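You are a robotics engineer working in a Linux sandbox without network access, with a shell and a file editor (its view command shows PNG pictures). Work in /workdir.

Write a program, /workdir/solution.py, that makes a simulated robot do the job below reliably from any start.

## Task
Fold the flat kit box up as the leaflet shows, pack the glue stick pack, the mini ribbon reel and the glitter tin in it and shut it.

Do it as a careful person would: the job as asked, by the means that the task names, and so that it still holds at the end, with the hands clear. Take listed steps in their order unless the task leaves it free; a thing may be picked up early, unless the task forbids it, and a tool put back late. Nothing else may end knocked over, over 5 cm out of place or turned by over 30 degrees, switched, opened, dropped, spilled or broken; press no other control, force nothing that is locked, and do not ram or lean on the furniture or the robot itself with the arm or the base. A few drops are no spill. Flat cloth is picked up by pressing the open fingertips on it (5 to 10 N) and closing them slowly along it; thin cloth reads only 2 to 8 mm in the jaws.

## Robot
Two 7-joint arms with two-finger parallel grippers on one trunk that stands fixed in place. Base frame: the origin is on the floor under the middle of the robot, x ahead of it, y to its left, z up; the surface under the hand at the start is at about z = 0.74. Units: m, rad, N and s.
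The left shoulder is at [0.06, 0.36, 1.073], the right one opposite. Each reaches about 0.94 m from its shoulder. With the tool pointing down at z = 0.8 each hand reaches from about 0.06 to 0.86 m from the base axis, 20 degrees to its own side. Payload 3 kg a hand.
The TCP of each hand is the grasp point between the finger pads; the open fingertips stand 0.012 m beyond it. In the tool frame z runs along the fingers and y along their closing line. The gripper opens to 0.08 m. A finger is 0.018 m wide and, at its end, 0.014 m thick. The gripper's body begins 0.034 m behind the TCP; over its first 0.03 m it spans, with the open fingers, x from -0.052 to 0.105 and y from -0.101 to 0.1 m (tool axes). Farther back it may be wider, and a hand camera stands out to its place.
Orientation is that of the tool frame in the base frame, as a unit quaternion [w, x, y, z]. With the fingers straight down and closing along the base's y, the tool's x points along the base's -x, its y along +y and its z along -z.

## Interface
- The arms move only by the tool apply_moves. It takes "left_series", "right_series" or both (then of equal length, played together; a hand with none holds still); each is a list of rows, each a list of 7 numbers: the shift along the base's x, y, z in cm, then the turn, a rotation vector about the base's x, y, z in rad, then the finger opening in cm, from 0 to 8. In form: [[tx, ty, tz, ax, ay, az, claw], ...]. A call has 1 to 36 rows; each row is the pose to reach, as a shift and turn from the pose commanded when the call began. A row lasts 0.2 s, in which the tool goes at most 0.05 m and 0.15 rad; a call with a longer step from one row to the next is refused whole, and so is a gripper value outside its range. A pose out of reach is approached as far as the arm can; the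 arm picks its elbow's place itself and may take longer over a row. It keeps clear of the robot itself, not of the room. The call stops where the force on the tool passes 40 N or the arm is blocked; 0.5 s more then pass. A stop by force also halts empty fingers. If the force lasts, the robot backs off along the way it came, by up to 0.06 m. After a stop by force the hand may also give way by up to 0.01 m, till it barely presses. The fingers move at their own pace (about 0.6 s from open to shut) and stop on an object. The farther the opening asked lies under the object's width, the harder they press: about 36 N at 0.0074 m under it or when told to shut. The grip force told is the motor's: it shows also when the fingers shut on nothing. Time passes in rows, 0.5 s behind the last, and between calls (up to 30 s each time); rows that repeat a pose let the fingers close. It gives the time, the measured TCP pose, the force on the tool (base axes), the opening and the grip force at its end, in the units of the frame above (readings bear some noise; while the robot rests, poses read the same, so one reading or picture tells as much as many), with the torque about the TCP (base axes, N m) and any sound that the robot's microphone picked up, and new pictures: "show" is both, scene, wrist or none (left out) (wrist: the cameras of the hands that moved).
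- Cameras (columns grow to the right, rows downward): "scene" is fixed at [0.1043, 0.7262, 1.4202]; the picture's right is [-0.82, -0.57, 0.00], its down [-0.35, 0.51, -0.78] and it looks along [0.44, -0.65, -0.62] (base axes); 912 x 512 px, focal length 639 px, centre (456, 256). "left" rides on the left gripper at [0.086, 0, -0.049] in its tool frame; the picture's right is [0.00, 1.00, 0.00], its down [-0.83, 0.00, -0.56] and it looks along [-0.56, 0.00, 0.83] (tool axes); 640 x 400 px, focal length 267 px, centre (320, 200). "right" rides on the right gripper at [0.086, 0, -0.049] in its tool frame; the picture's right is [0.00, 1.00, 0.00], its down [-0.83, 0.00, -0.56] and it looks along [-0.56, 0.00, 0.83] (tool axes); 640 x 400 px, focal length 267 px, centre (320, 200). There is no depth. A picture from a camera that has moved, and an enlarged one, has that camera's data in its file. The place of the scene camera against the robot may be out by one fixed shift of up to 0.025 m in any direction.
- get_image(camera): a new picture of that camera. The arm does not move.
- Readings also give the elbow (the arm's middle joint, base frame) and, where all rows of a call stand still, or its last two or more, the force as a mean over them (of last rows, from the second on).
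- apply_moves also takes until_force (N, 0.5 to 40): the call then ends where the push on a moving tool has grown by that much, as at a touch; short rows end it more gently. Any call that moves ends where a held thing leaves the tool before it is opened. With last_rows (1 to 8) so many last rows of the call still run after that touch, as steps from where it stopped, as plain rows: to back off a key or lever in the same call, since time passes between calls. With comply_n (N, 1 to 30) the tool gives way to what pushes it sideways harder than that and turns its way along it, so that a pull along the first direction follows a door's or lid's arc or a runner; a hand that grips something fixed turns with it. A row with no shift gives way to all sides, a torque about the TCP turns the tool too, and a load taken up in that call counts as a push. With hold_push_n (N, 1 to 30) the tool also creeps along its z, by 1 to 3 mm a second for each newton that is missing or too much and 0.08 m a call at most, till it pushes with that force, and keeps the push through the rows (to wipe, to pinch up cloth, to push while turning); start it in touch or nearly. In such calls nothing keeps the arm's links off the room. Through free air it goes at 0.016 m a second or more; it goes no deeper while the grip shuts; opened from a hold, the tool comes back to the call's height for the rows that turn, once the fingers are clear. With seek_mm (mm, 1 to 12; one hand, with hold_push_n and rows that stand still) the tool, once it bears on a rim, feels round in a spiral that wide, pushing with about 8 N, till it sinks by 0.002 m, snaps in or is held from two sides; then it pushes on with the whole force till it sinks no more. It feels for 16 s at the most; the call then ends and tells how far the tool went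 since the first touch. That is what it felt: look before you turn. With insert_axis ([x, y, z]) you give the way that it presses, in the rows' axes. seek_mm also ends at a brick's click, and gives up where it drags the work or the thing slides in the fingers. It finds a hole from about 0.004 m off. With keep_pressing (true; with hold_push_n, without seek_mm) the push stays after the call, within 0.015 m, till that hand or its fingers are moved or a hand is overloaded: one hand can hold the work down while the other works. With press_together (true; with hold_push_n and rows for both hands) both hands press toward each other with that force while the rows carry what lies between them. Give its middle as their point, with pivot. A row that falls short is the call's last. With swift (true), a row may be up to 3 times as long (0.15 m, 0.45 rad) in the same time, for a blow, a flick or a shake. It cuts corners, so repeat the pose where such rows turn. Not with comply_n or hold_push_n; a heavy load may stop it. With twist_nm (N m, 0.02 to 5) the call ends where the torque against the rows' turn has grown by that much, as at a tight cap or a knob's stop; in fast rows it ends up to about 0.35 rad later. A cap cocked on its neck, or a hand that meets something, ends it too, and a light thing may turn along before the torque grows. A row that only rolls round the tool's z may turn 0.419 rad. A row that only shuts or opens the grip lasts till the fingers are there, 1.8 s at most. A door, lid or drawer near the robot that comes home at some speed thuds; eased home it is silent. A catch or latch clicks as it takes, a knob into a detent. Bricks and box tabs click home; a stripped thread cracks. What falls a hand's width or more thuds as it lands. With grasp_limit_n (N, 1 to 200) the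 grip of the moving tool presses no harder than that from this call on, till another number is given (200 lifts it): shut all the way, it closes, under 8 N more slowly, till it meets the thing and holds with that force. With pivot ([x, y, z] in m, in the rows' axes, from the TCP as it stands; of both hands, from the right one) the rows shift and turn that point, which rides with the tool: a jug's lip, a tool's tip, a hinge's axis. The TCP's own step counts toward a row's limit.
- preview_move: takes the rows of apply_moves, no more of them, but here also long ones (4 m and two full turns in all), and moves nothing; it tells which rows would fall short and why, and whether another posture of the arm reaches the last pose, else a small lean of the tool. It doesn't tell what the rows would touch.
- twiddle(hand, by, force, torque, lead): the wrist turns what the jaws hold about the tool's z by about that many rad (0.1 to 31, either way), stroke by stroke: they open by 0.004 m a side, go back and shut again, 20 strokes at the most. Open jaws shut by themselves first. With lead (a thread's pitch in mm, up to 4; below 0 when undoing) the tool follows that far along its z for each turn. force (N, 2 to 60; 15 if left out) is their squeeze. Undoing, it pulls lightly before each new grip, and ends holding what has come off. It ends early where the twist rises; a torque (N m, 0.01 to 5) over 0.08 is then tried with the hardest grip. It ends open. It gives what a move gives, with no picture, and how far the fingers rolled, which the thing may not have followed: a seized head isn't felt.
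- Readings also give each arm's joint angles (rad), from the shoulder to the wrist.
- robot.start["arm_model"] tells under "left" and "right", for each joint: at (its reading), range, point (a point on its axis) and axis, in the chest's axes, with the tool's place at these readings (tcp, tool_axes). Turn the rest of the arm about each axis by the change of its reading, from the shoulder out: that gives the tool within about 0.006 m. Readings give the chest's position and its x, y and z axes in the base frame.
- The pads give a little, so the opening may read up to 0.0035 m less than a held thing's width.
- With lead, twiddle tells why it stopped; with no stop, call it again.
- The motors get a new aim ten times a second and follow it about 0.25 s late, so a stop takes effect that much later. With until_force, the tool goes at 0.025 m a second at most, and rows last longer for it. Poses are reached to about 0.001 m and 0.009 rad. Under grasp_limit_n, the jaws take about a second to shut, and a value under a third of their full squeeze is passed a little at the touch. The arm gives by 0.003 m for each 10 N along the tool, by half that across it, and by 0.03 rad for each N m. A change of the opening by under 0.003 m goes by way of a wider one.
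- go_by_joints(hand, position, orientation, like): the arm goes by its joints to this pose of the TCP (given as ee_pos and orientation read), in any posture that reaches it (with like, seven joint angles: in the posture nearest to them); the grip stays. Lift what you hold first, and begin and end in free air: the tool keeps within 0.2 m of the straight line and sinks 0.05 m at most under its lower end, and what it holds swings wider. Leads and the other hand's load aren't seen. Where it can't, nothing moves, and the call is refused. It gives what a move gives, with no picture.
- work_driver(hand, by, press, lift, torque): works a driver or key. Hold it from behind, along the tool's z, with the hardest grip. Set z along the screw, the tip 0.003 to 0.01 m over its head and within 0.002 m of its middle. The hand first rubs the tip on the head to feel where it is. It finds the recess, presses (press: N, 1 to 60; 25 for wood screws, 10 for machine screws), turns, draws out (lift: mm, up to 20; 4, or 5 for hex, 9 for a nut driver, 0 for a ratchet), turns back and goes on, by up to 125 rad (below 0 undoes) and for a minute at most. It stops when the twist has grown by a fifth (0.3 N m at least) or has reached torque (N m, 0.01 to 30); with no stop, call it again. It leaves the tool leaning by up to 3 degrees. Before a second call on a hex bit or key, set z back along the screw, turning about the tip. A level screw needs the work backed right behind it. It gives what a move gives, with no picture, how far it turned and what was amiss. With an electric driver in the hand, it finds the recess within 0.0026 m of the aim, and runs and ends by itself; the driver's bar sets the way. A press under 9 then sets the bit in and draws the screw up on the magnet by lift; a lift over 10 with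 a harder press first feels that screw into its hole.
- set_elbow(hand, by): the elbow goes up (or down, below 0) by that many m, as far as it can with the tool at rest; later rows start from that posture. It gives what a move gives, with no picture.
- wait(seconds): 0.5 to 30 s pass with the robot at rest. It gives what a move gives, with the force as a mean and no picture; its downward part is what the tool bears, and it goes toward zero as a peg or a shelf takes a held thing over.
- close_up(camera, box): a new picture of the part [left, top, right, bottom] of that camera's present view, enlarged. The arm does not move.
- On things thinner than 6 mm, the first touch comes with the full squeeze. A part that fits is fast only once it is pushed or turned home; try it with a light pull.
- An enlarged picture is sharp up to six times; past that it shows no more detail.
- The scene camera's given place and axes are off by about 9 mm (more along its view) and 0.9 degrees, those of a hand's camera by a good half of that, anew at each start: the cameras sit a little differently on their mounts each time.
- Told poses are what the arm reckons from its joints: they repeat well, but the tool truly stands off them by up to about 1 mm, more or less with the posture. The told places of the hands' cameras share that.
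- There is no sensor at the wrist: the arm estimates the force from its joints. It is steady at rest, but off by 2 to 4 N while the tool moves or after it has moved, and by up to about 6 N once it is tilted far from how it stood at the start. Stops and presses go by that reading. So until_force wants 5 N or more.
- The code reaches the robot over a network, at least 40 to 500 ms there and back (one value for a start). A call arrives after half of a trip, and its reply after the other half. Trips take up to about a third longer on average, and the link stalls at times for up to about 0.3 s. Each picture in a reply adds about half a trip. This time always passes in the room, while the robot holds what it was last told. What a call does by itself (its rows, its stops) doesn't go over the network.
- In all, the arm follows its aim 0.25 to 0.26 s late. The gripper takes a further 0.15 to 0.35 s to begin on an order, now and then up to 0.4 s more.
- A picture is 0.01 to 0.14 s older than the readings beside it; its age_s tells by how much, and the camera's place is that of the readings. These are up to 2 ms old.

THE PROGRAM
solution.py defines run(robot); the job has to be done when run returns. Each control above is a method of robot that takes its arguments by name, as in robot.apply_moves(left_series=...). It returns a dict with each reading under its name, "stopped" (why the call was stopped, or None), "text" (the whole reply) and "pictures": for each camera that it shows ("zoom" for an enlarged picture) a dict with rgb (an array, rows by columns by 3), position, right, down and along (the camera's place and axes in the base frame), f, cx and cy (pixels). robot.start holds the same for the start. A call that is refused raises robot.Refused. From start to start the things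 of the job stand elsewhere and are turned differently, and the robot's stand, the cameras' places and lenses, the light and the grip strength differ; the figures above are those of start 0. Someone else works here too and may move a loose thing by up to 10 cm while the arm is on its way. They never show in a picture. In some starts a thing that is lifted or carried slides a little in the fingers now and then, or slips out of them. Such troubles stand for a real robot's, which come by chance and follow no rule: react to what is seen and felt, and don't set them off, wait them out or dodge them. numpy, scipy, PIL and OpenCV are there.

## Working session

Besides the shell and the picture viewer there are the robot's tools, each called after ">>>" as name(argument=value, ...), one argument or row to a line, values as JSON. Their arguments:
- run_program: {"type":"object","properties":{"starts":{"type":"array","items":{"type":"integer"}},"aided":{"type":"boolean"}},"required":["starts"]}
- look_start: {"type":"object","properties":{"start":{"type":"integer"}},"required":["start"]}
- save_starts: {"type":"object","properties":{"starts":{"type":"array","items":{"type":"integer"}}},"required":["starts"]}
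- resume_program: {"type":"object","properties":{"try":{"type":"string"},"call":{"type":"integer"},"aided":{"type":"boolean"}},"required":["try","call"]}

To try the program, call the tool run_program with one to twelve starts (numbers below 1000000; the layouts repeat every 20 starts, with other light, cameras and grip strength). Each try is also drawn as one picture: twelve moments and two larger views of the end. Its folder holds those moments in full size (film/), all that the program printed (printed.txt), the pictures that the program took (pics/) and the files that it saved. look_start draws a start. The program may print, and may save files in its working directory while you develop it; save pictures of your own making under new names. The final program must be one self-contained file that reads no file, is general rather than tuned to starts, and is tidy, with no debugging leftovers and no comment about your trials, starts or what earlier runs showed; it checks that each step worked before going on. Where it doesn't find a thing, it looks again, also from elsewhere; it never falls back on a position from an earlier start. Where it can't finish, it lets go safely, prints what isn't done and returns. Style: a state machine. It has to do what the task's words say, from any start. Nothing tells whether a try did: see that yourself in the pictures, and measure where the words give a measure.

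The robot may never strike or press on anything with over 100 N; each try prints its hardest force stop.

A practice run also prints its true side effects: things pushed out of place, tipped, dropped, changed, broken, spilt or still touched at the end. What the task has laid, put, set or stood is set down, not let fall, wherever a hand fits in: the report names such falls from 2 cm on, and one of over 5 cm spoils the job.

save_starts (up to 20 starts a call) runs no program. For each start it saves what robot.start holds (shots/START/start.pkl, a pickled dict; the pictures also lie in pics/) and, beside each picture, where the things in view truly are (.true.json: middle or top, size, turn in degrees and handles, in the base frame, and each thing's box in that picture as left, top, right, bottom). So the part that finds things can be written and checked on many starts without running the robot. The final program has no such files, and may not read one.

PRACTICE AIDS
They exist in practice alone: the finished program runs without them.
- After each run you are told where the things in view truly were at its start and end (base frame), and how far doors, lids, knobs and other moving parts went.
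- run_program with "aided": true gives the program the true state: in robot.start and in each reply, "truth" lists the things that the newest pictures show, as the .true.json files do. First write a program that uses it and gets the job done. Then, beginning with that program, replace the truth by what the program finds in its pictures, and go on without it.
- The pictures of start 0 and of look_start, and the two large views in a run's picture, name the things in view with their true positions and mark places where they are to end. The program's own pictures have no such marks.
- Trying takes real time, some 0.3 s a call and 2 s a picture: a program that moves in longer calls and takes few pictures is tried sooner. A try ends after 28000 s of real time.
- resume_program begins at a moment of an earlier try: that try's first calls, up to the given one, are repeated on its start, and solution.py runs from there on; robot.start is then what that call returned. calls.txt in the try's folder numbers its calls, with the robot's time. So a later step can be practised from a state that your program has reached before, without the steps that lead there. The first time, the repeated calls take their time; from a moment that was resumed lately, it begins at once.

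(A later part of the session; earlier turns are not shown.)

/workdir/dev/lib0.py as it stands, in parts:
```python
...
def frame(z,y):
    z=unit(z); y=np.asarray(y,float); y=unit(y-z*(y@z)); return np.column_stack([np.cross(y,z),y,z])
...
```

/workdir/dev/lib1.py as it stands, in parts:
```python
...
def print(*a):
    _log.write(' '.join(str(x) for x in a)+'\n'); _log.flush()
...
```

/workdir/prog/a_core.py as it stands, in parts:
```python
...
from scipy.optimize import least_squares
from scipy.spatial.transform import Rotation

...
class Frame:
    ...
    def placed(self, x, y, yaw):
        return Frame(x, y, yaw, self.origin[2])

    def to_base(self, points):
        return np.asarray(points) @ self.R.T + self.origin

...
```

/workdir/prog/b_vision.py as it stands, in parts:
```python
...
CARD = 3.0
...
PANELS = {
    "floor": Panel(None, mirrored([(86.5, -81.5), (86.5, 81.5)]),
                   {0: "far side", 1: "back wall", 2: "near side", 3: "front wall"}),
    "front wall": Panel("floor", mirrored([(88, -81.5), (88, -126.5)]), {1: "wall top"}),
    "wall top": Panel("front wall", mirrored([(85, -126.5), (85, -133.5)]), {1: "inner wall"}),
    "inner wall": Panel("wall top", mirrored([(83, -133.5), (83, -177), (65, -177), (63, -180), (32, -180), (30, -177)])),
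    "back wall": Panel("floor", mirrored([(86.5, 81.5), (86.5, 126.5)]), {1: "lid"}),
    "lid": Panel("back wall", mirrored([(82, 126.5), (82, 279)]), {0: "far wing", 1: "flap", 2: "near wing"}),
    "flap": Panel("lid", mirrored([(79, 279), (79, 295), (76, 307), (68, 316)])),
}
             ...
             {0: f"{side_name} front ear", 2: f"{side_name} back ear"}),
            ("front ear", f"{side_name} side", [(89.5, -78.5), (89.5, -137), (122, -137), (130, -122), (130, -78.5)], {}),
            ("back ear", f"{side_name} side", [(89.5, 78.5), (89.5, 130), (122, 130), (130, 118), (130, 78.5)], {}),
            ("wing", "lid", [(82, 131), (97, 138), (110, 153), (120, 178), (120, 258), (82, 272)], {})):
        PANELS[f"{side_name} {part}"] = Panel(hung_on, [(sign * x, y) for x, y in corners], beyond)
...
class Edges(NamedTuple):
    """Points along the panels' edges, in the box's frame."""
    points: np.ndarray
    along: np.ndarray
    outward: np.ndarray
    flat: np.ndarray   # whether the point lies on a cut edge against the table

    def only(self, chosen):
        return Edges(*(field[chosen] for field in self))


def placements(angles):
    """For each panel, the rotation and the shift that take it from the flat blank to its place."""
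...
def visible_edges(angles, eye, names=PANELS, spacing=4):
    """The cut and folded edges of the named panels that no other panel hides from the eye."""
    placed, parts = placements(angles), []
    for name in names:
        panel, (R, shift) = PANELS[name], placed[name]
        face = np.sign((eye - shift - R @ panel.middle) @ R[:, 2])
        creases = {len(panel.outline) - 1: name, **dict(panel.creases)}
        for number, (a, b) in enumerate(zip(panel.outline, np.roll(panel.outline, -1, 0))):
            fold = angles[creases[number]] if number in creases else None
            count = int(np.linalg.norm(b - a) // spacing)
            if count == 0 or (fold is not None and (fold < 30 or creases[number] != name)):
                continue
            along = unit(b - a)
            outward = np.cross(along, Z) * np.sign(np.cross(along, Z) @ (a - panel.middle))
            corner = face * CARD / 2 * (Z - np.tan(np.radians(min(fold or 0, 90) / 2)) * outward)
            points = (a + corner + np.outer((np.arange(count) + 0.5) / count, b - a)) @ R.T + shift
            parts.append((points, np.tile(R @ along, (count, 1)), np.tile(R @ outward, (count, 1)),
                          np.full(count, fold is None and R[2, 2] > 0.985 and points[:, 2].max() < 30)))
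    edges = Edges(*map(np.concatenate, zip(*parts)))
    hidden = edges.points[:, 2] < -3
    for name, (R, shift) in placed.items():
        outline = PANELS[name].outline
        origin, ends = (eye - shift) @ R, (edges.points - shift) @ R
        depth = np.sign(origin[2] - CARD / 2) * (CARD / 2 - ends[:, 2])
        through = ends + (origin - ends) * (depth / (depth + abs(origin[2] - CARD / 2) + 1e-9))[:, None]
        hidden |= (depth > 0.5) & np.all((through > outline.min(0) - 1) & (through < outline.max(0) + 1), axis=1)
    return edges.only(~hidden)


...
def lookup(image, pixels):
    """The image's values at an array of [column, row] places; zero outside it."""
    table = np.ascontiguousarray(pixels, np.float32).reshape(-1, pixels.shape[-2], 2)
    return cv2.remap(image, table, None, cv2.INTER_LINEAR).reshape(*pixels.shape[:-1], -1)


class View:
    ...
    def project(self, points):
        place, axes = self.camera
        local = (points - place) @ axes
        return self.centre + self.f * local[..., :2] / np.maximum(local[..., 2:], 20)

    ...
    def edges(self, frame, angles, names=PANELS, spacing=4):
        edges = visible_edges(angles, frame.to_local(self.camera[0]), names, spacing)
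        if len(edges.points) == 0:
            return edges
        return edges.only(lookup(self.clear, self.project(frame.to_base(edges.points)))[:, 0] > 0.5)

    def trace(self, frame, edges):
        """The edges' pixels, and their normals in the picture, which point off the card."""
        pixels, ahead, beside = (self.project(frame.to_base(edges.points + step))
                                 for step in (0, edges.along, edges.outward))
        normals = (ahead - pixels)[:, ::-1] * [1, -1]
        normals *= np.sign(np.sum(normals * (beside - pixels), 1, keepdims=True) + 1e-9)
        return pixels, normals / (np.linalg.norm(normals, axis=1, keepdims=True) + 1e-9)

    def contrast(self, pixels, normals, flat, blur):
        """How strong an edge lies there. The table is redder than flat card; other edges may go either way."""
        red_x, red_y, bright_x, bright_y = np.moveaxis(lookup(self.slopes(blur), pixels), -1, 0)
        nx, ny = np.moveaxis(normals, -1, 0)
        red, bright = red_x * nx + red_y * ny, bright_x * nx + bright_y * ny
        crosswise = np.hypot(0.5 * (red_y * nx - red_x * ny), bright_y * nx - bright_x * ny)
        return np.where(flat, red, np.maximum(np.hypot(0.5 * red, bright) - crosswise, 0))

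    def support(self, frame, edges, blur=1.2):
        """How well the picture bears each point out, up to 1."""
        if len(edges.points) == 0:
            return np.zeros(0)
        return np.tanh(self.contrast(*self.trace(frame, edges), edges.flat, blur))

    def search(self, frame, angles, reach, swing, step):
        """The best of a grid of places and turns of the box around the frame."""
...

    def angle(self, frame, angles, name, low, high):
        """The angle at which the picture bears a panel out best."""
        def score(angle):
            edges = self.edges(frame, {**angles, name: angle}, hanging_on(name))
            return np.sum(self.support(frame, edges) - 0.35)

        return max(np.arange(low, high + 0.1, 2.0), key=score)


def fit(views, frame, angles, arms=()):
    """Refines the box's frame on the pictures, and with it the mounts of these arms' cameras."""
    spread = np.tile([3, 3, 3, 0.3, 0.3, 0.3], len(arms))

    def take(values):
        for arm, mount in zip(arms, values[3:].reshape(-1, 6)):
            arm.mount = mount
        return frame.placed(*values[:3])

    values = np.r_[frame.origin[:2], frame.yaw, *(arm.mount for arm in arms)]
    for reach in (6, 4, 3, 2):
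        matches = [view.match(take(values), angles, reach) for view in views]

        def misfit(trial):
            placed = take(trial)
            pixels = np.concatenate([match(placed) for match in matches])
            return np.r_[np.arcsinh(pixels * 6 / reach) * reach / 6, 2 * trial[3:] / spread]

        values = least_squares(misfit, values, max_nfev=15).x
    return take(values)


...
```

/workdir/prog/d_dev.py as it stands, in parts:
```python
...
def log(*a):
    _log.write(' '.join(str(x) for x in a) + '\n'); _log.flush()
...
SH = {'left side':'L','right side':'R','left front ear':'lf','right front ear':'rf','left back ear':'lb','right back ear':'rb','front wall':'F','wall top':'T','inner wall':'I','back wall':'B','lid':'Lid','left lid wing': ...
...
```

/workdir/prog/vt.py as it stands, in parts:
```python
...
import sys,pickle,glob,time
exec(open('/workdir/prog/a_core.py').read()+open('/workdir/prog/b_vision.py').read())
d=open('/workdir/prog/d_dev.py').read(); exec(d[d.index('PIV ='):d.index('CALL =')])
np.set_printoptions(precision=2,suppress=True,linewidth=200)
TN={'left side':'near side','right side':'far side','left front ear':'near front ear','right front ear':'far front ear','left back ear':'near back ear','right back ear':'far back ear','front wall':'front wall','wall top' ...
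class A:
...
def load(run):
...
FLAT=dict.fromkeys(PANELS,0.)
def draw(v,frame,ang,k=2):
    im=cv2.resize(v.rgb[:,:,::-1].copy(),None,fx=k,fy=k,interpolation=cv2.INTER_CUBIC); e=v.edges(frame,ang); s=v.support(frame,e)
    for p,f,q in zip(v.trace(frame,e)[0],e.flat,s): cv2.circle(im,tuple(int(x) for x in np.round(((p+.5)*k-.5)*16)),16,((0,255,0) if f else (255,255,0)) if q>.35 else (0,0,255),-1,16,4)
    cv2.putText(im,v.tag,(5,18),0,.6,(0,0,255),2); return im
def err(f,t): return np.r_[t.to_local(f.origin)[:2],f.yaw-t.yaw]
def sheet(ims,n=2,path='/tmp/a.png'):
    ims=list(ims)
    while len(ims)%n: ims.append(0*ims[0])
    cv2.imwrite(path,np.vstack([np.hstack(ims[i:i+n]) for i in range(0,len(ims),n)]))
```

View /tmp/b.png

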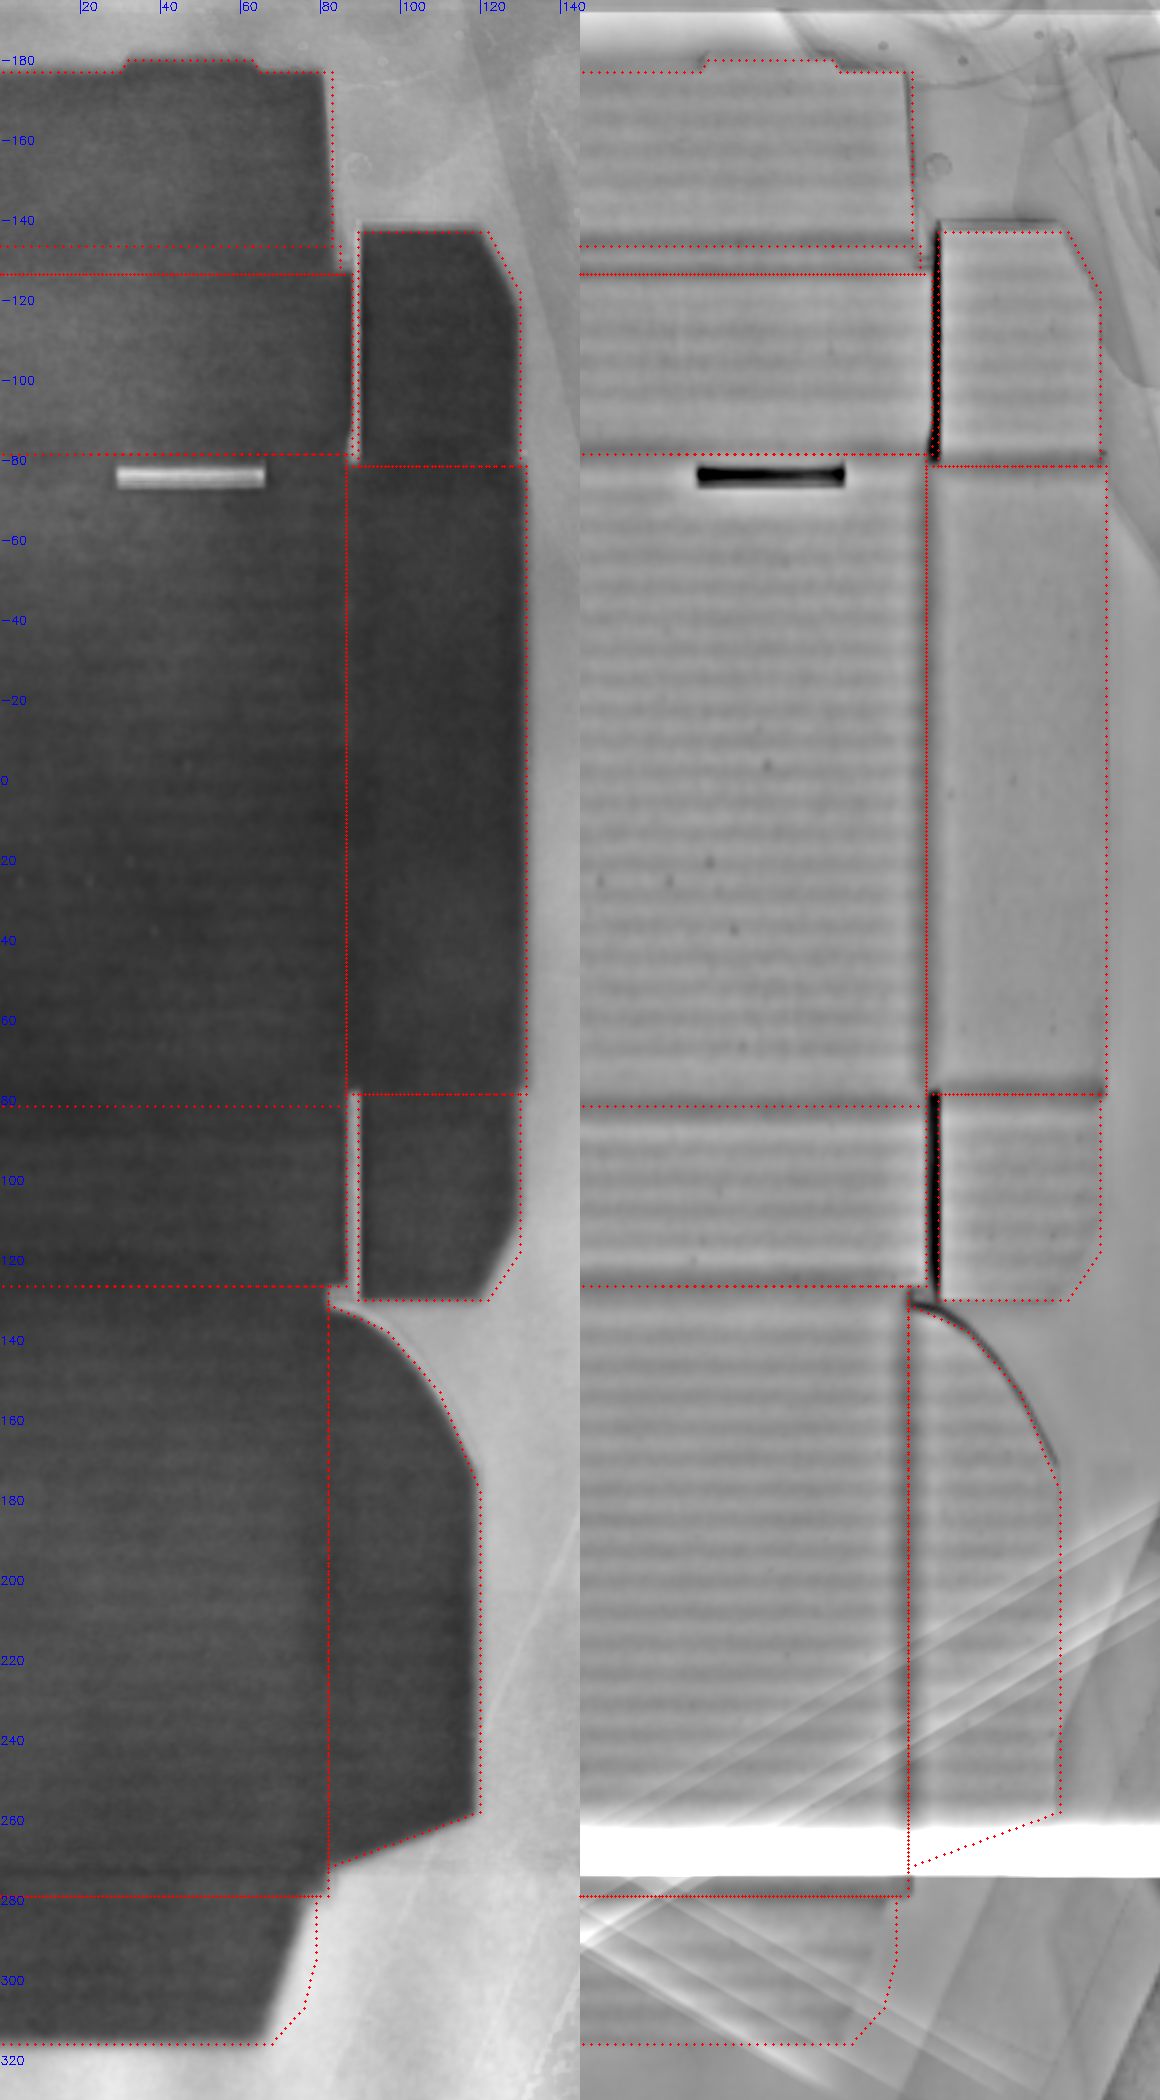

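```bash
cd /workdir; python3 - <<'E'
p='/workdir/prog/b_vision.py'; s=open(p).read()
s=s.replace("[(83, -133.5), (83, -177), (65, -177), (63, -180), (32, -180), (30, -177)]","[(83.5, -133.5), (81, -177), (65, -177), (63, -180.5), (32, -180.5), (30, -177)]")
s=s.replace("[(85, -126.5), (85, -133.5)]","[(84, -126.5), (84, -133.5)]")
s=s.replace("[(79, 279), (79, 295), (76, 307), (68, 316)]","[(78, 279), (66, 316)]")
s=s.replace("[(89.5, -78.5), (89.5, -137), (122, -137), (130, -122), (130, -78.5)]","[(89.5, -78.5), (89.5, -139), (120, -139), (130, -119), (130, -78.5)]")
s=s.replace("[(89.5, 78.5), (89.5, 130), (122, 130), (130, 118), (130, 78.5)]","[(89.5, 78.5), (89.5, 130), (120, 130), (130, 110), (130, 78.5)]")
s=s.replace("[(82, 131), (97, 138), (110, 153), (120, 178), (120, 258), (82, 272)]","[(82, 131.5), (96, 137), (108, 151), (119.5, 174), (119.5, 258), (82, 272)]")
s=s.replace("for reach in (6, 4, 3, 2):","for reach in (12, 8, 6, 4, 3, 2) if arms else (6, 4, 3, 2):")
open(p,'w').write(s)
E
cat > /tmp/t3.py <<'E'
exec(open('/workdir/prog/vt.py').read())
import collections
R=collections.defaultdict(list); ON=[];OFF=[]; RAD=[]
for run in [f'runs/084_start{s}' for s in (3,14,1,4,8,9)]+['runs/071_start13']:
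    if not glob.glob(run+'/v006*'): continue
    arms,vs=load(run); f=vs[2].tf; f=vs[1].search(f,FLAT,12,2,3); f=fit(vs[1:2],f,FLAT)
    f=fit(vs[1:6],f,FLAT,list(arms.values()))
    print(run,err(f,vs[2].tf),arms['left'].mount,arms['right'].mount,[round(float(v.support(f,v.edges(f,FLAT)).mean()),2) for v in vs[1:6]])
    for v in vs[2:6]:
        Lg=np.log(v.rgb.astype(np.float32)+6); ch=cv2.GaussianBlur(np.dstack([Lg[...,0]-Lg[...,1],Lg[...,1]-Lg[...,2],v.brightness]),(0,0),1)
        for n in PANELS:
            if n=='floor': continue
            e=v.edges(f,FLAT,[n])
            if not len(e.points): continue
            px,nn=v.trace(f,e); off=np.arange(-3,3.01,.1)
            pr=v.contrast(px[:,None]+nn[:,None]*off[:,None],nn[:,None],e.flat[:,None],1.0)
            k=np.sum((v.project(f.to_base(e.points+e.outward))-px)*nn,1)
            g=lambda o:lookup(ch,px+nn*(o+1.5))-lookup(ch,px+nn*(o-1.5))
            ON+=list(g(0)); OFF+=list(g(8))+list(g(-8))
            for p,o,q,kk,x,n2 in zip(e.points,e.outward,pr,k,px,nn):
                if q.max()>.5 and 0<q.argmax()<60:
                    R[(n.replace('near ','').replace('far ',''),round(o[0]*np.sign(p[0]),1) if abs(o[0])>.05 else 0,round(o[1],1),int(abs(p[0])>86) )].append(off[q.argmax()]/kk)
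                    r=x-v.centre; RAD.append((np.linalg.norm(r),r@n2/np.linalg.norm(r),off[q.argmax()]))
for k,x in R.items(): print(k,len(x),'%.2f'%np.median(x),'%.2f'%np.std(x))
ON=np.array(ON);OFF=np.array(OFF); print(np.median(ON,0),np.percentile(ON,10,axis=0),np.percentile(abs(ON),10,axis=0),1.48*np.median(abs(OFF),0))
m=np.all(abs(OFF)<[.08,.15,.3],1); print(np.corrcoef(OFF[m].T))
RAD=np.array(RAD)
for r in range(0,320,40):
    m=(RAD[:,0]>r)&(RAD[:,0]<r+40)&(abs(RAD[:,1])>.7); print(r,m.sum(),np.round(np.median(RAD[m,2]*np.sign(RAD[m,1])),2) if m.any() else '',end=' | ')
E
python3 /tmp/t3.py
```

```text
runs/084_start3 [0.17 1.71 0.12] [ 1.28  0.38 -0.05 -0.23  0.08 -0.21] [-0.06 -4.41 -8.57 -0.03  0.1  -0.19] [0.53, 0.6, 0.62, 0.67, 0.62]
Traceback (most recent call last):
  File "/tmp/t3.py", line 13, in <module>
    e=v.edges(f,FLAT,[n])
  File "<string>", line 525, in edges
  File "<string>", line 447, in visible_edges
TypeError: Edges.__new__() missing 4 required positional arguments: 'points', 'along', 'outward', and 'flat'
```

```bash
cd /workdir; python3 - <<'E'
p='/workdir/prog/b_vision.py'; s=open(p).read()
s=s.replace("placed, parts = placements(angles), []","placed, parts = placements(angles), [(*np.zeros((3, 0, 3)), np.zeros(0, bool))]")
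open(p,'w').write(s)
E
python3 /tmp/t3.py
```

```text
runs/084_start3 [0.17 1.71 0.12] [ 1.28  0.38 -0.05 -0.23  0.08 -0.21] [-0.06 -4.41 -8.57 -0.03  0.1  -0.19] [0.53, 0.6, 0.62, 0.67, 0.62]
runs/084_start14 [0.33 0.99 0.17] [ 0.16 -3.21  0.95 -0.15  0.1   0.39] [-4.72 -1.48  6.09 -0.24 -0.2  -0.01] [0.67, 0.64, 0.56, 0.67, 0.64]
runs/084_start1 [0.2  0.56 0.06] [ 2.05  1.24 -3.56 -0.15  0.48  0.55] [-9.13 -1.63  4.37  0.2  -0.56 -0.22] [0.54, 0.62, 0.58, 0.56, 0.68]
runs/084_start4 [ 0.22  1.32 -0.  ] [ 2.82  1.51  6.65  0.13 -0.26  0.18] [-1.55 -0.82 -5.18 -0.07  0.15 -0.29] [0.46, 0.55, 0.56, 0.61, 0.6]
runs/084_start8 [-0.45  0.33 -0.13] [-4.75  3.23 -0.87 -0.4   0.18  0.14] [3.35 0.16 5.68 0.38 0.05 0.59] [0.57, 0.64, 0.58, 0.64, 0.66]
runs/084_start9 [-0.17  0.84  0.06] [-0.79  1.47 -4.94  0.01 -0.04 -0.13] [ 1.48 -4.88 -2.98 -0.38  0.22 -0.44] [0.56, 0.59, 0.58, 0.72, 0.67]
('front wall', np.float64(1.0), np.float64(0.0), 1) 384 -0.41 0.70
('wall top', np.float64(1.0), np.float64(0.0), 0) 39 -0.46 1.27
('inner wall', np.float64(1.0), np.float64(-0.1), 0) 427 0.00 0.74
('inner wall', 0, np.float64(-1.0), 0) 746 0.43 0.99
('inner wall', np.float64(0.9), np.float64(-0.5), 0) 39 0.35 1.06
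('back wall', np.float64(1.0), np.float64(0.0), 1) 417 -0.10 0.76
('flap', np.float64(1.0), np.float64(0.3), 0) 265 -0.35 0.83
('flap', 0, np.float64(1.0), 0) 415 -0.26 1.27
('side', np.float64(1.0), np.float64(0.0), 1) 1427 0.14 0.84
('front ear', np.float64(-1.0), np.float64(0.0), 1) 617 -1.20 0.63
('front ear', 0, np.float64(-1.0), 1) 294 -0.69 0.89
('front ear', np.float64(0.9), np.float64(-0.4), 1) 184 -0.53 0.65
('front ear', np.float64(1.0), np.float64(0.0), 1) 362 -0.22 0.68
('back ear', np.float64(0.9), np.float64(0.4), 1) 154 -0.30 0.85
('wing', np.float64(0.9), np.float64(-0.4), 1) 257 -0.14 0.61
('wing', np.float64(1.0), np.float64(0.0), 1) 792 -0.34 0.70
('wing', np.float64(0.3), np.float64(0.9), 1) 337 0.36 0.86
('wing', np.float64(0.3), np.float64(0.9), 0) 34 0.71 1.28
('back ear', np.float64(-1.0), np.float64(0.0), 1) 485 -1.03 0.71
('back ear', 0, np.float64(1.0), 1) 257 -0.21 0.99
('back ear', np.float64(1.0), np.float64(0.0), 1) 225 -0.35 0.90
('wing', np.float64(0.4), np.float64(-0.9), 0) 39 -0.20 0.90
('wing', np.float64(0.4), np.float64(-0.9), 1) 82 -0.24 0.88
('wing', np.float64(0.8), np.float64(-0.7), 1) 164 -0.48 0.64
('inner wall', np.float64(0.9), np.float64(0.5), 0) 1 0.66 0.00
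[0.04 0.04 0.  ] [ 0.01 -0.02 -0.18] [0.01 0.01 0.01] [0.   0.01 0.01]
[[ 1.    0.59 -0.41]
 [ 0.59  1.   -0.35]
 [-0.41 -0.35  1.  ]]
0 0  | 40 705 0.3 | 80 1824 0.1 | 120 1537 -0.1 | 160 651 0.0 | 200 292 0.2 | 240 92 -0.05 | 280 32 -0.15 | 
```

```bash
cd /workdir; python3 - <<'E'
p='/workdir/prog/b_vision.py'; s=open(p).read()
s=s.replace("[(83.5, -133.5), (81, -177), (65, -177), (63, -180.5), (32, -180.5), (30, -177)]","[(83.5, -133.5), (81, -176.5), (65, -176.5), (63, -180), (32, -180), (30, -176.5)]")
s=s.replace("[(88, -81.5), (88, -126.5)]","[(87.6, -81.5), (87.6, -126.5)]")
s=s.replace("[(78, 279), (66, 316)]","[(77.7, 279), (65.7, 316.7)]")
s=s.replace("[(89.5, -78.5), (89.5, -139), (120, -139), (130, -119), (130, -78.5)]","[(90, -78.5), (90, -137.5), (119.7, -137.5), (129.7, -117.5), (129.7, -78.5)]")
s=s.replace("[(89.5, 78.5), (89.5, 130), (120, 130), (130, 110), (130, 78.5)]","[(90, 78.5), (90, 130.7), (119.7, 130.7), (129.7, 110.7), (129.7, 78.5)]")
s=s.replace("[(82, 131.5), (96, 137), (108, 151), (119.5, 174), (119.5, 258), (82, 272)]","[(82, 132.7), (96, 138.2), (107.6, 152.3), (119.2, 175), (119.2, 259.3), (82, 273.3)]")
open(p,'w').write(s)
E
cat >> prog/vt.py <<'E'
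def calibrated(run,calrun=None):
    arms,vs=load(calrun or run); f=vs[2].tf; f=vs[1].search(f,FLAT,12,2,3); f=fit(vs[1:2],f,FLAT); f=fit(vs[1:6],f,FLAT,list(arms.values()))
    if calrun:
        a2,vs=load(run)
        for k in a2: a2[k].mount=arms[k].mount
        return vs
    return vs[6:]
def short(a): return ' '.join(f'{SH[k]}={a[n]:.0f}' for k,n in TN.items() if abs(a[n])>2)
E
cat > /tmp/t4.py <<'E'
exec(open('/workdir/prog/vt.py').read())
ims=[]
for run,cal in [(f'runs/084_start{s}',None) for s in (3,14,4,9)]+[('runs/085_start1','runs/084_start1')]:
    print(run)
    for v in calibrated(run,cal):
        if v.tf is None or (v.state=='pack' and abs(v.told_axes.as_matrix()[0,0])<.5): continue
        t=time.time(); f0=v.tf.placed(*(v.tf.origin[:2]+[7,-6]),v.tf.yaw+2)
        f=v.search(f0,v.ta,18,5,3); f=fit([v],f,v.ta); t=time.time()-t
        est={}
        for n in ('near side','far side','near back ear','far back ear','near front ear','far front ear','front wall','back wall','lid','flap','near wing','far wing'):
            if len(v.edges(f,v.ta,[n]).points)>5:
                a=v.angle(f,v.ta,n,-10,130)
                if abs(a-v.ta[n])>4: est[n]=(round(v.ta[n]),int(a))
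        print(' ',v.tag[-4:],v.state,v.arm.name[0],err(f,v.tf).round(1),'%.2f'%v.support(f,v.edges(f,v.ta)).mean(),'%.1fs'%t,est)
        if cal and v.tag[-3:] in('163','201','243','260','315','347'): ims.append(draw(v,f,v.ta,1.5))
sheet(ims)
E
python3 /tmp/t4.py
```

```text
runs/084_start3
  v040 near_side r [-0.4 -1.3  0.3] 0.73 0.1s {}
  v050 far_side l [0.3 0.7 0.2] 0.74 0.1s {}
  v060 far_side l [-0.3  0.3  0.1] 0.73 0.1s {'near side': (79, 74)}
  v078 far_side l [-0.6  0.1  0.2] 0.69 0.1s {'near side': (81, 76), 'far side': (19, 8)}
  v086 far_side l [-0.2  0.3  0.2] 0.69 0.1s {'near side': (81, 76), 'far side': (73, 68)}
  v090 back_ears l [0.  0.3 0.2] 0.65 0.1s {'near side': (75, 70), 'far side': (73, 68), 'flap': (0, -6)}
  v106 back_ears l [-0.5  0.3  0.2] 0.68 0.1s {'near side': (75, 108), 'far side': (73, 68)}
  v115 back_ears l [-0.5  0.3  0.2] 0.69 0.1s {'near side': (75, 110), 'flap': (0, 8)}
  v124 back_ears l [-0.1 -0.4  0.2] 0.70 0.1s {}
  v128 front_ears l [-0.3 -0.1  0.3] 0.73 0.1s {'far side': (74, 68)}
  v142 front_ears r [-0.3 -1.1  0.4] 0.65 0.1s {'near side': (75, 70)}
  v151 front_wall r [-0.  -0.7  0.2] 0.73 0.1s {}
  v168 inner_wall l [-0.2 -0.   0.2] 0.75 0.1s {'front wall': (42, 110), 'flap': (0, -6)}
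runs/084_start14
  v033 near_side r [ 0.3  0.8 -0. ] 0.71 0.1s {}
  v043 far_side l [0.1 0.1 0.1] 0.71 0.1s {'near side': (90, 118), 'flap': (0, 10)}
  v053 far_side l [-0.1 -0.4  0.1] 0.76 0.1s {'flap': (0, 8)}
  v071 far_side l [-0.5 -0.4  0.2] 0.69 0.1s {'flap': (0, 8)}
  v079 far_side l [-0.3 -0.4  0.1] 0.73 0.1s {'far side': (73, 68), 'flap': (0, 8)}
  v083 back_ears l [-0.3 -0.  -0. ] 0.70 0.1s {'near side': (75, 70), 'far side': (73, 108), 'flap': (0, 8)}
  v099 back_ears l [-0.5  0.2  0.1] 0.70 0.1s {'near side': (75, 110), 'far side': (73, 108), 'flap': (0, 8)}
  v108 back_ears l [-0.3 -0.3  0.1] 0.69 0.1s {'near side': (75, 108), 'flap': (0, 8)}
  v117 back_ears l [ 0.2 -0.2  0.1] 0.66 0.1s {'flap': (0, 8)}
  v121 front_ears l [-0.4 -0.4  0.1] 0.71 0.1s {'flap': (0, 8)}
  v135 front_ears r [-0.3  0.6  0.2] 0.66 0.1s {'near side': (75, 114)}
  v144 front_wall r [-0.3  0.7  0. ] 0.66 0.1s {}
  v163 inner_wall l [-0.2 -0.5  0. ] 0.73 0.1s {'near back ear': (89, 94), 'front wall': (42, 112), 'flap': (0, 6)}
runs/084_start4
  v040 near_side r [-0.  -0.3  0. ] 0.67 0.1s {'near side': (16, 8)}
  v050 far_side l [-0.5  1.4  0.1] 0.68 0.1s {'near side': (90, 112)}
  v060 far_side l [-0.3  1.1  0.2] 0.69 0.1s {'near side': (82, 112)}
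  v078 far_side l [-0.7  1.2  0.1] 0.66 0.1s {'near side': (84, 116), 'far side': (19, 8)}
  v086 far_side l [-0.4  1.5  0.1] 0.67 0.1s {}
  v090 back_ears l [-0.9  1.4  0.1] 0.62 0.1s {'far side': (74, 68)}
  v106 back_ears l [-1.   1.4 -0.2] 0.61 0.1s {'near side': (76, 110), 'far side': (73, 68)}
  v115 back_ears l [-1.   1.1 -0. ] 0.66 0.1s {'near side': (75, 110)}
  v124 back_ears l [-0.3  0.6  0.2] 0.60 0.1s {}
  v128 front_ears l [-0.6  0.6  0.1] 0.63 0.1s {}
  v142 front_ears r [-0.7 -0.3  0.1] 0.69 0.1s {}
  v151 front_wall r [-0.7 -0.5  0.1] 0.69 0.1s {}
  v170 inner_wall l [-0.6  0.5  0. ] 0.70 0.1s {'front wall': (44, 110)}
runs/084_start9
  v040 near_side r [-0.5 -1.5 -0. ] 0.76 0.1s {}
  v050 far_side l [0.  0.9 0. ] 0.71 0.1s {}
  v060 far_side l [-0.2  0.4  0.2] 0.71 0.1s {}
  v078 far_side l [-0.5  0.6 -0. ] 0.65 0.1s {'near side': (86, 82), 'far side': (23, 8)}
  v086 far_side l [-0.3  0.6  0.2] 0.67 0.1s {'far side': (74, 70), 'flap': (0, -6), 'near wing': (0, -4)}
  v090 back_ears l [-0.4  0.6  0.2] 0.63 0.1s {'near side': (75, 70), 'far side': (74, 70), 'flap': (0, -6), 'near wing': (0, -4)}
  v098 back_ears l [-0.4  0.5  0. ] 0.59 0.1s {'near side': (75, 108), 'far side': (74, 70), 'flap': (0, -8), 'near wing': (0, -4)}
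  v107 back_ears l [-0.5  0.6  0.1] 0.64 0.1s {'near side': (75, 108)}
  v116 back_ears l [0.5 0.3 0.3] 0.64 0.1s {'flap': (0, -8), 'near wing': (0, -4)}
  v120 front_ears l [-0.5  0.3 -0. ] 0.70 0.1s {'far side': (74, 70)}
  v134 front_ears r [-1.1 -1.4 -0. ] 0.69 0.1s {'near side': (75, 70)}
  v143 front_wall r [-0.7 -1.3 -0.1] 0.70 0.1s {}
  v160 inner_wall l [-0.5  0.1  0. ] 0.74 0.1s {'front wall': (43, 110), 'flap': (0, -8)}
runs/085_start1
  v163 inner_wall l [ 0.7 -0.   0.2] 0.69 0.1s {'front wall': (44, 110), 'near wing': (0, -10)}
  v191 lock_tabs l [0.8 0.  0.2] 0.74 0.1s {'near front ear': (90, 100), 'far front ear': (90, 106), 'back wall': (0, 92)}
  v201 back_wall l [ 1.  -0.2  0.3] 0.76 0.1s {'near front ear': (90, 98), 'far front ear': (90, 98), 'back wall': (0, 92)}
  v208 back_wall l [ 1.2 -0.4  0.3] 0.77 0.1s {'near front ear': (90, 98), 'far front ear': (90, 100), 'back wall': (0, 94), 'flap': (0, -8), 'near wing': (0, -4)}
  v226 near_wing l [ 0.6 -0.1  0.1] 0.73 0.1s {'near front ear': (90, 96), 'far front ear': (90, 106), 'back wall': (6, 94), 'flap': (47, 22), 'near wing': (0, -6)}
  v243 far_wing l [ 0.6 -0.   0.3] 0.73 0.1s {'near front ear': (90, 96), 'far front ear': (90, 106), 'flap': (47, 28), 'near wing': (90, 86)}
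  v260 open_lid l [ 0.4 -0.6  0.1] 0.73 0.1s {'near front ear': (90, 96), 'far front ear': (90, 106), 'flap': (47, 22), 'near wing': (90, 86), 'far wing': (90, 106)}
  v273 pack r [ 0.2 -1.4 -0.1] 0.74 0.1s {'far back ear': (91, 86), 'near wing': (90, 106)}
  v287 pack r [ 0.2 -1.4 -0.1] 0.74 0.1s {'near wing': (90, 106)}
  v301 pack r [ 0.5 -1.4 -0.1] 0.77 0.1s {'near wing': (90, 106)}
  v315 crease_lid r [ 0.1 -1.2 -0.1] 0.78 0.1s {'near wing': (90, 106)}
  v347 inspect r [ 2.3 -1.4 -0.2] 0.79 0.1s {}
```

View /tmp/a.png

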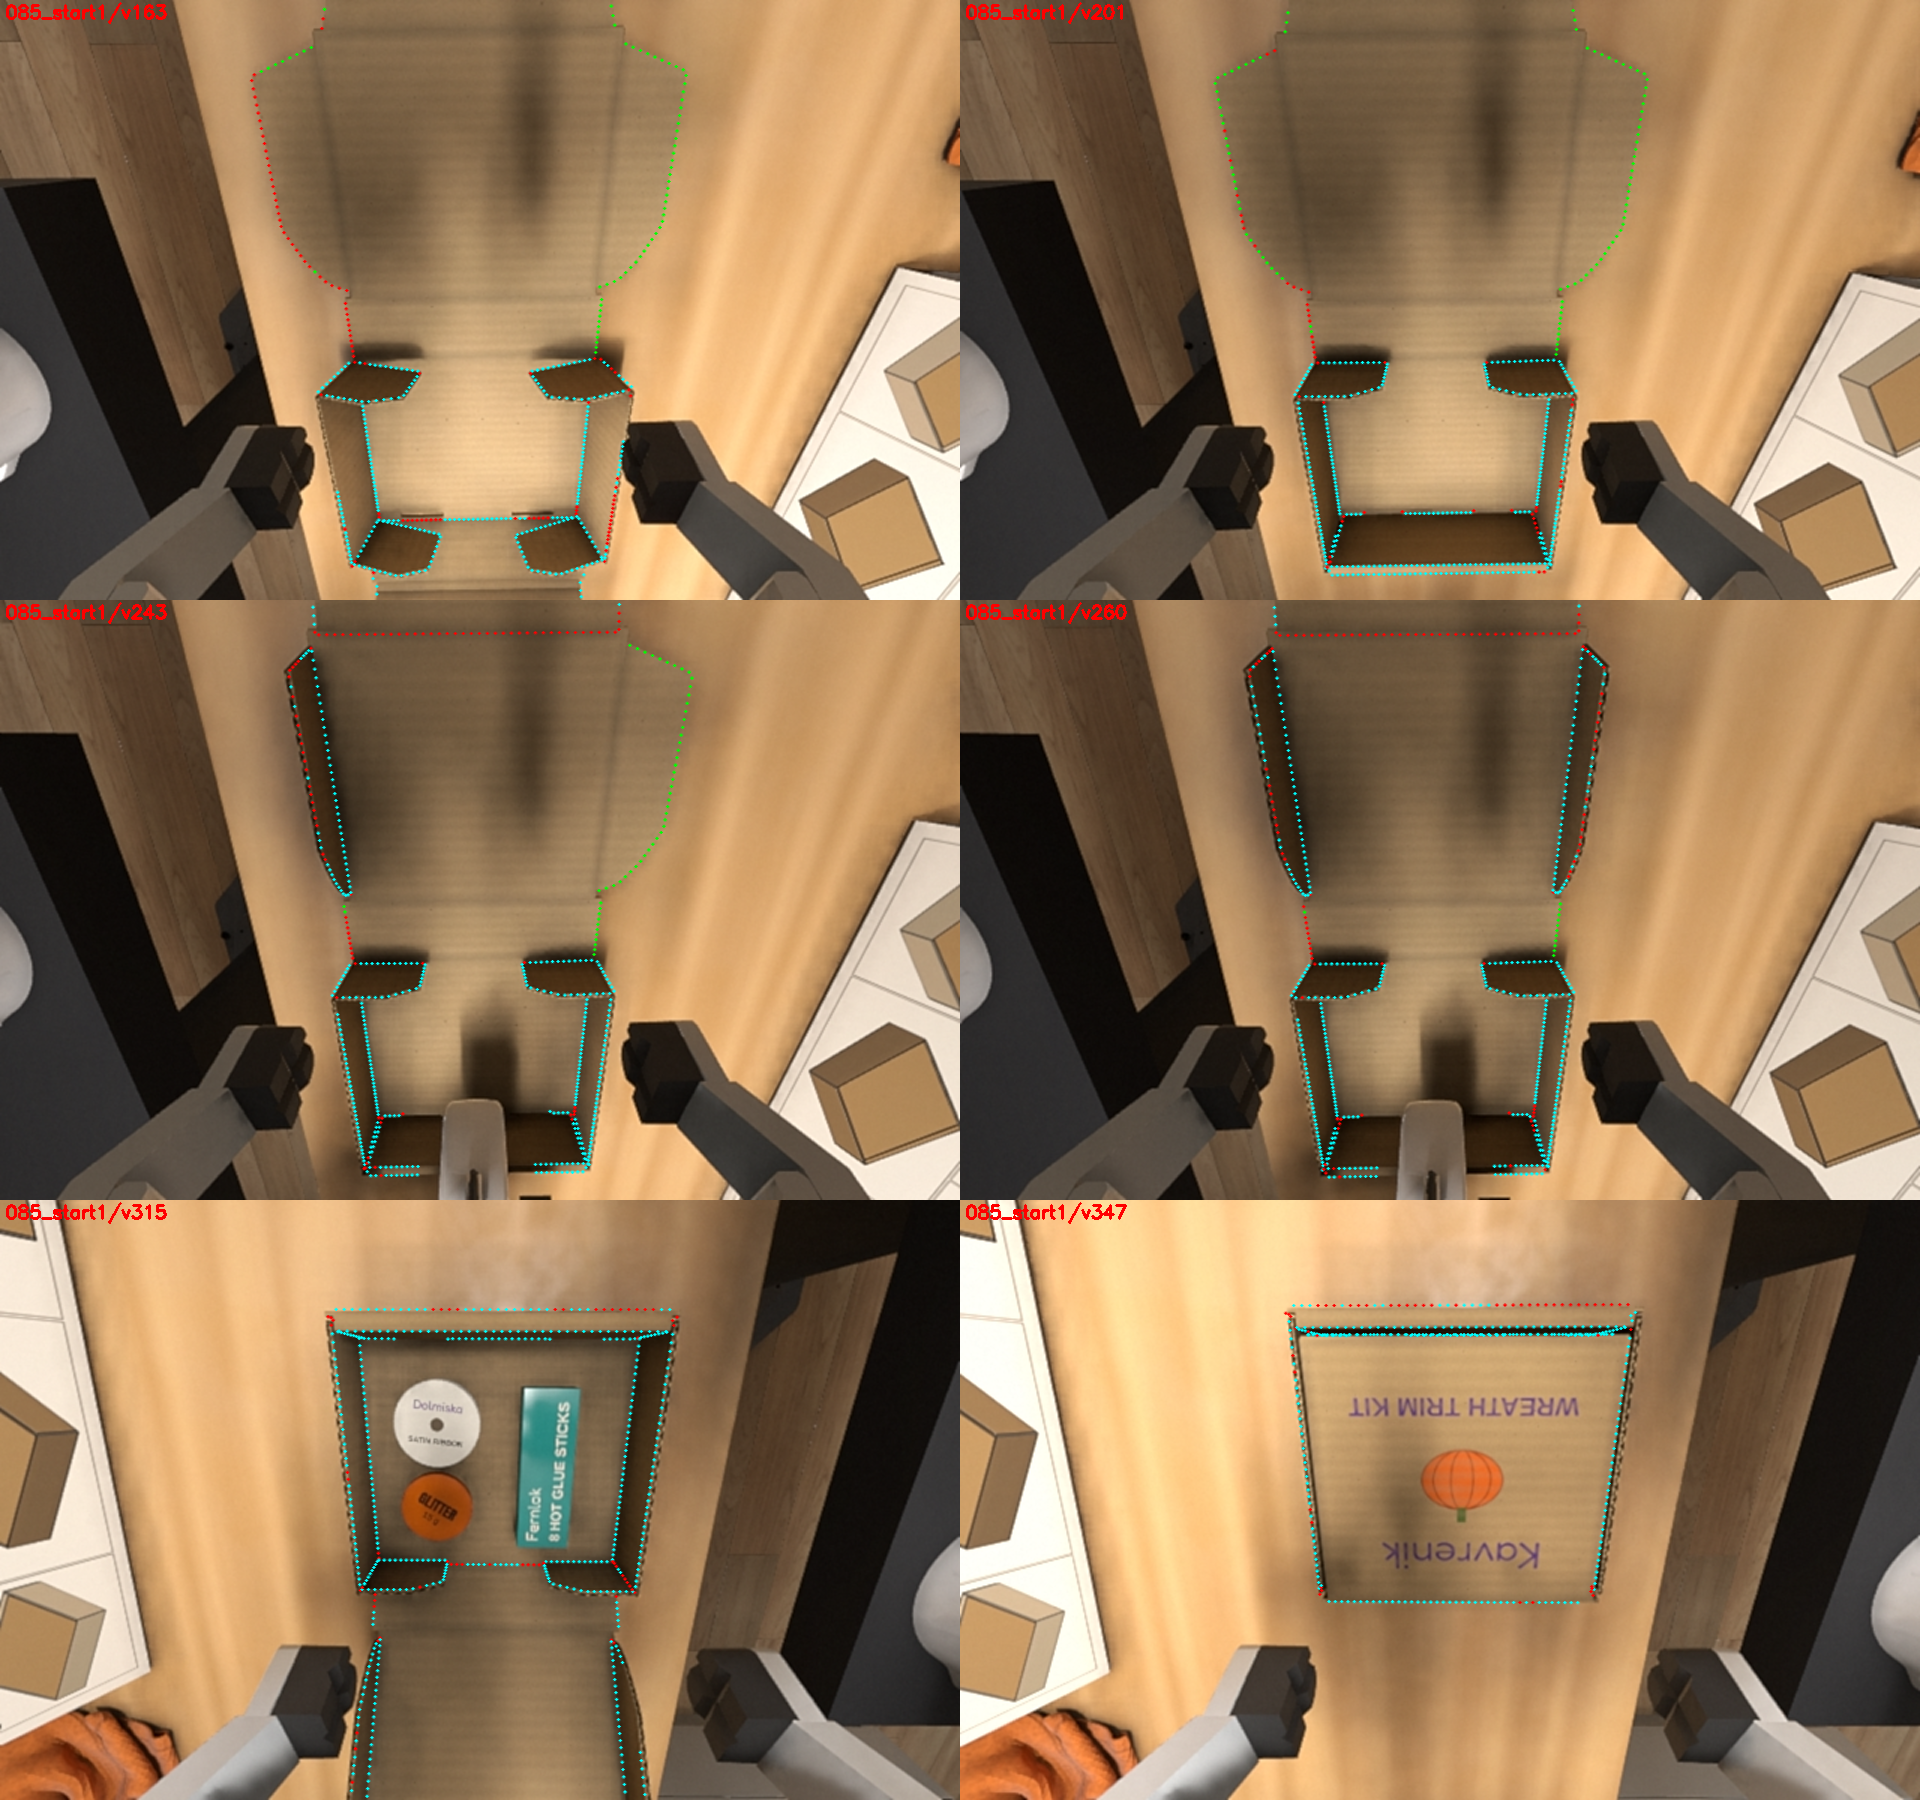

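```bash
cd /workdir; python3 - <<'E'
p='/workdir/prog/b_vision.py'; s=open(p).read()
s=s.replace('''            corner = face * CARD / 2 * (Z - np.tan(np.radians(min(fold or 0, 90) / 2)) * outward)
''','''            flat = fold is None and R[2, 2] > 0.8
            corner = face * CARD / 2 * (Z - np.tan(np.radians(min(fold or 0, 90) / 2)) * outward)
            if fold is None and not flat and (eye - shift - R @ a) @ R @ outward > 0:
                corner = -corner   # the flutes show, and the outline lies beyond them
''')
s=s.replace('''            parts.append((points, np.tile(R @ along, (count, 1)), np.tile(R @ outward, (count, 1)),
                          np.full(count, fold is None and R[2, 2] > 0.985 and points[:, 2].max() < 30)))
''','''            parts.append((points, *(np.repeat([field], count, 0) for field in (R @ along, R @ outward, flat)),
                          np.full(count, name)))
''')
s=s.replace("np.zeros(0, bool))]","np.zeros(0, bool), np.zeros(0, str))]")
s=s.replace("cut edge against the table\n","cut edge against the table\n    panel: np.ndarray\n")
s=s.replace("hidden |= (depth > 0.5) & np.all(","hidden |= (edges.panel != name) & (depth > 0.5) & np.all(")
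a=s.index("    def angle(self"); b=s.index("def fit(")
s=s[:a]+'''    def evidence(self, frame, angles):
        """How well the picture bears the whole shape out; edges that fall together count once."""
        edges = self.edges(frame, angles, spacing=2)
        pixels = self.project(frame.to_base(edges.points))
        neighbours = KDTree(pixels).query_ball_point(pixels, 4, return_length=True)
        return np.sum((self.support(frame, edges) - 0.35) / neighbours)

    def angle(self, frame, angles, name, low, high):
        """The angle in that range at which the picture bears a panel out best."""
        return max(np.arange(low, high + 0.1, 2.0), key=lambda angle: self.evidence(frame, {**angles, name: angle}))


'''+s[b:]
open(p,'w').write(s)
p='/workdir/prog/a_core.py'; s=open(p).read()
s=s.replace("from scipy.spatial.transform","from scipy.spatial import KDTree\nfrom scipy.spatial.transform")
open(p,'w').write(s)
E
sed -i 's/-10,130)/-8,104)/; s/in (3,14,4,9)\]/in (3,14,4)]/' /tmp/t4.py; time python3 /tmp/t4.py
```

```text
runs/084_start3
  v040 near_side r [-0.5 -1.3  0.3] 0.79 0.1s {}
  v050 far_side l [0.2 0.7 0.2] 0.76 0.1s {'near side': (90, 96), 'flap': (0, -6)}
  v060 far_side l [-0.3  0.3  0.1] 0.77 0.1s {'flap': (0, -6)}
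  v078 far_side l [-0.4  0.2  0.3] 0.77 0.1s {}
  v086 far_side l [-0.1  0.2  0.2] 0.76 0.1s {}
  v090 back_ears l [0.1 0.2 0.2] 0.74 0.1s {}
  v106 back_ears l [-0.5  0.1  0.2] 0.73 0.1s {}
  v115 back_ears l [-0.4  0.3  0.2] 0.74 0.1s {'flap': (0, -8)}
  v124 back_ears l [-0.1 -0.2  0.2] 0.72 0.1s {'flap': (0, -8)}
  v128 front_ears l [-0.2  0.   0.3] 0.79 0.1s {'flap': (0, -8)}
  v142 front_ears r [-0.  -1.1  0.3] 0.76 0.1s {}
  v151 front_wall r [-0.1 -0.7  0.2] 0.74 0.1s {'near side': (75, 80)}
  v168 inner_wall l [-0.1  0.1  0.2] 0.78 0.1s {'flap': (0, -6)}
runs/084_start14
  v033 near_side r [ 0.   0.8 -0. ] 0.80 0.1s {}
  v043 far_side l [0.1 0.1 0.1] 0.73 0.1s {'flap': (0, -8)}
  v053 far_side l [-0.1 -0.5  0.1] 0.75 0.1s {'near side': (89, 94), 'flap': (0, -6)}
  v071 far_side l [-0.3 -0.5  0.2] 0.75 0.1s {'near side': (89, 94)}
  v079 far_side l [-0.3 -0.6  0.1] 0.73 0.1s {'near side': (89, 94)}
  v083 back_ears l [-0.3 -0.1 -0. ] 0.75 0.1s {}
  v099 back_ears l [-0.5  0.1  0.1] 0.72 0.1s {}
  v108 back_ears l [-0.1 -0.2  0.1] 0.75 0.1s {}
  v117 back_ears l [0.1 0.  0. ] 0.71 0.1s {}
  v121 front_ears l [-0.3 -0.2  0.1] 0.72 0.1s {}
  v135 front_ears r [0.1 0.6 0.2] 0.73 0.1s {'near front ear': (-8, -4)}
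  v144 front_wall r [-0.   0.7 -0. ] 0.75 0.1s {}
  v163 inner_wall l [-0.2 -0.4  0. ] 0.75 0.1s {'front wall': (42, 88)}
runs/084_start4
  v040 near_side r [ 0.  -0.4  0. ] 0.73 0.1s {}
  v050 far_side l [-0.5  1.3  0.1] 0.68 0.1s {'near side': (90, 96)}
  v060 far_side l [-0.3  1.   0.2] 0.69 0.1s {'near side': (82, 86)}
  v078 far_side l [-0.3  1.3  0.2] 0.71 0.1s {}
  v086 far_side l [-0.4  1.3  0.1] 0.72 0.1s {}
  v090 back_ears l [-0.9  1.1  0.1] 0.69 0.1s {}
  v106 back_ears l [-0.9  1.1 -0.1] 0.65 0.1s {}
  v115 back_ears l [-0.7  1.1  0. ] 0.66 0.1s {}
  v124 back_ears l [-0.7  0.9  0.1] 0.59 0.1s {}
  v128 front_ears l [-0.6  1.   0.1] 0.65 0.1s {}
  v142 front_ears r [-0.4 -0.3  0. ] 0.75 0.1s {}
  v151 front_wall r [-0.7 -0.5  0.1] 0.74 0.1s {'near side': (76, 80)}
  v170 inner_wall l [-0.6  1.   0. ] 0.68 0.1s {}
runs/085_start1
  v163 inner_wall l [0.6 0.2 0.2] 0.69 0.1s {'flap': (0, -8), 'near wing': (0, -6)}
  v191 lock_tabs l [0.6 0.2 0.1] 0.74 0.1s {'near front ear': (90, 94), 'far front ear': (90, 94), 'flap': (0, -6), 'near wing': (0, -4)}
  v201 back_wall l [ 1.  -0.   0.3] 0.76 0.1s {'near front ear': (90, 94), 'far front ear': (90, 94)}
  v208 back_wall l [ 1.2 -0.3  0.3] 0.71 0.1s {'near side': (89, 94), 'near front ear': (90, 96), 'far front ear': (90, 96), 'flap': (0, -8), 'near wing': (0, -4)}
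  v226 near_wing l [0.6 0.2 0.1] 0.68 0.1s {'near front ear': (90, 94), 'far front ear': (90, 96), 'flap': (47, -8), 'near wing': (0, -6)}
  v243 far_wing l [0.6 0.2 0.2] 0.73 0.1s {'near side': (89, 94), 'near front ear': (90, 94), 'far front ear': (90, 96), 'flap': (47, 22)}
  v260 open_lid l [ 0.5 -0.2  0.1] 0.76 0.1s {'far back ear': (91, 86), 'near front ear': (90, 96), 'far front ear': (90, 96), 'flap': (47, 2)}
  v273 pack r [ 0.1 -1.3 -0. ] 0.76 0.1s {'near side': (89, 94), 'near back ear': (90, 96), 'near wing': (90, 96)}
  v287 pack r [ 0.1 -1.3 -0.1] 0.74 0.1s {'near side': (89, 94), 'near back ear': (90, 96), 'far back ear': (91, 98), 'near wing': (90, 96)}
  v301 pack r [ 0.4 -1.4 -0. ] 0.75 0.1s {'near side': (89, 94), 'near back ear': (90, 96), 'far back ear': (91, 96), 'near wing': (90, 96)}
  v315 crease_lid r [ 0.1 -1.1 -0. ] 0.76 0.1s {'near side': (89, 94), 'near back ear': (90, 96), 'far back ear': (91, 96), 'near wing': (90, 96)}
  v347 inspect r [ 0.1 -1.4 -0.2] 0.77 0.1s {'flap': (87, 64)}
real	2m28.137s
user	2m29.655s
sys	0m0.296s
```

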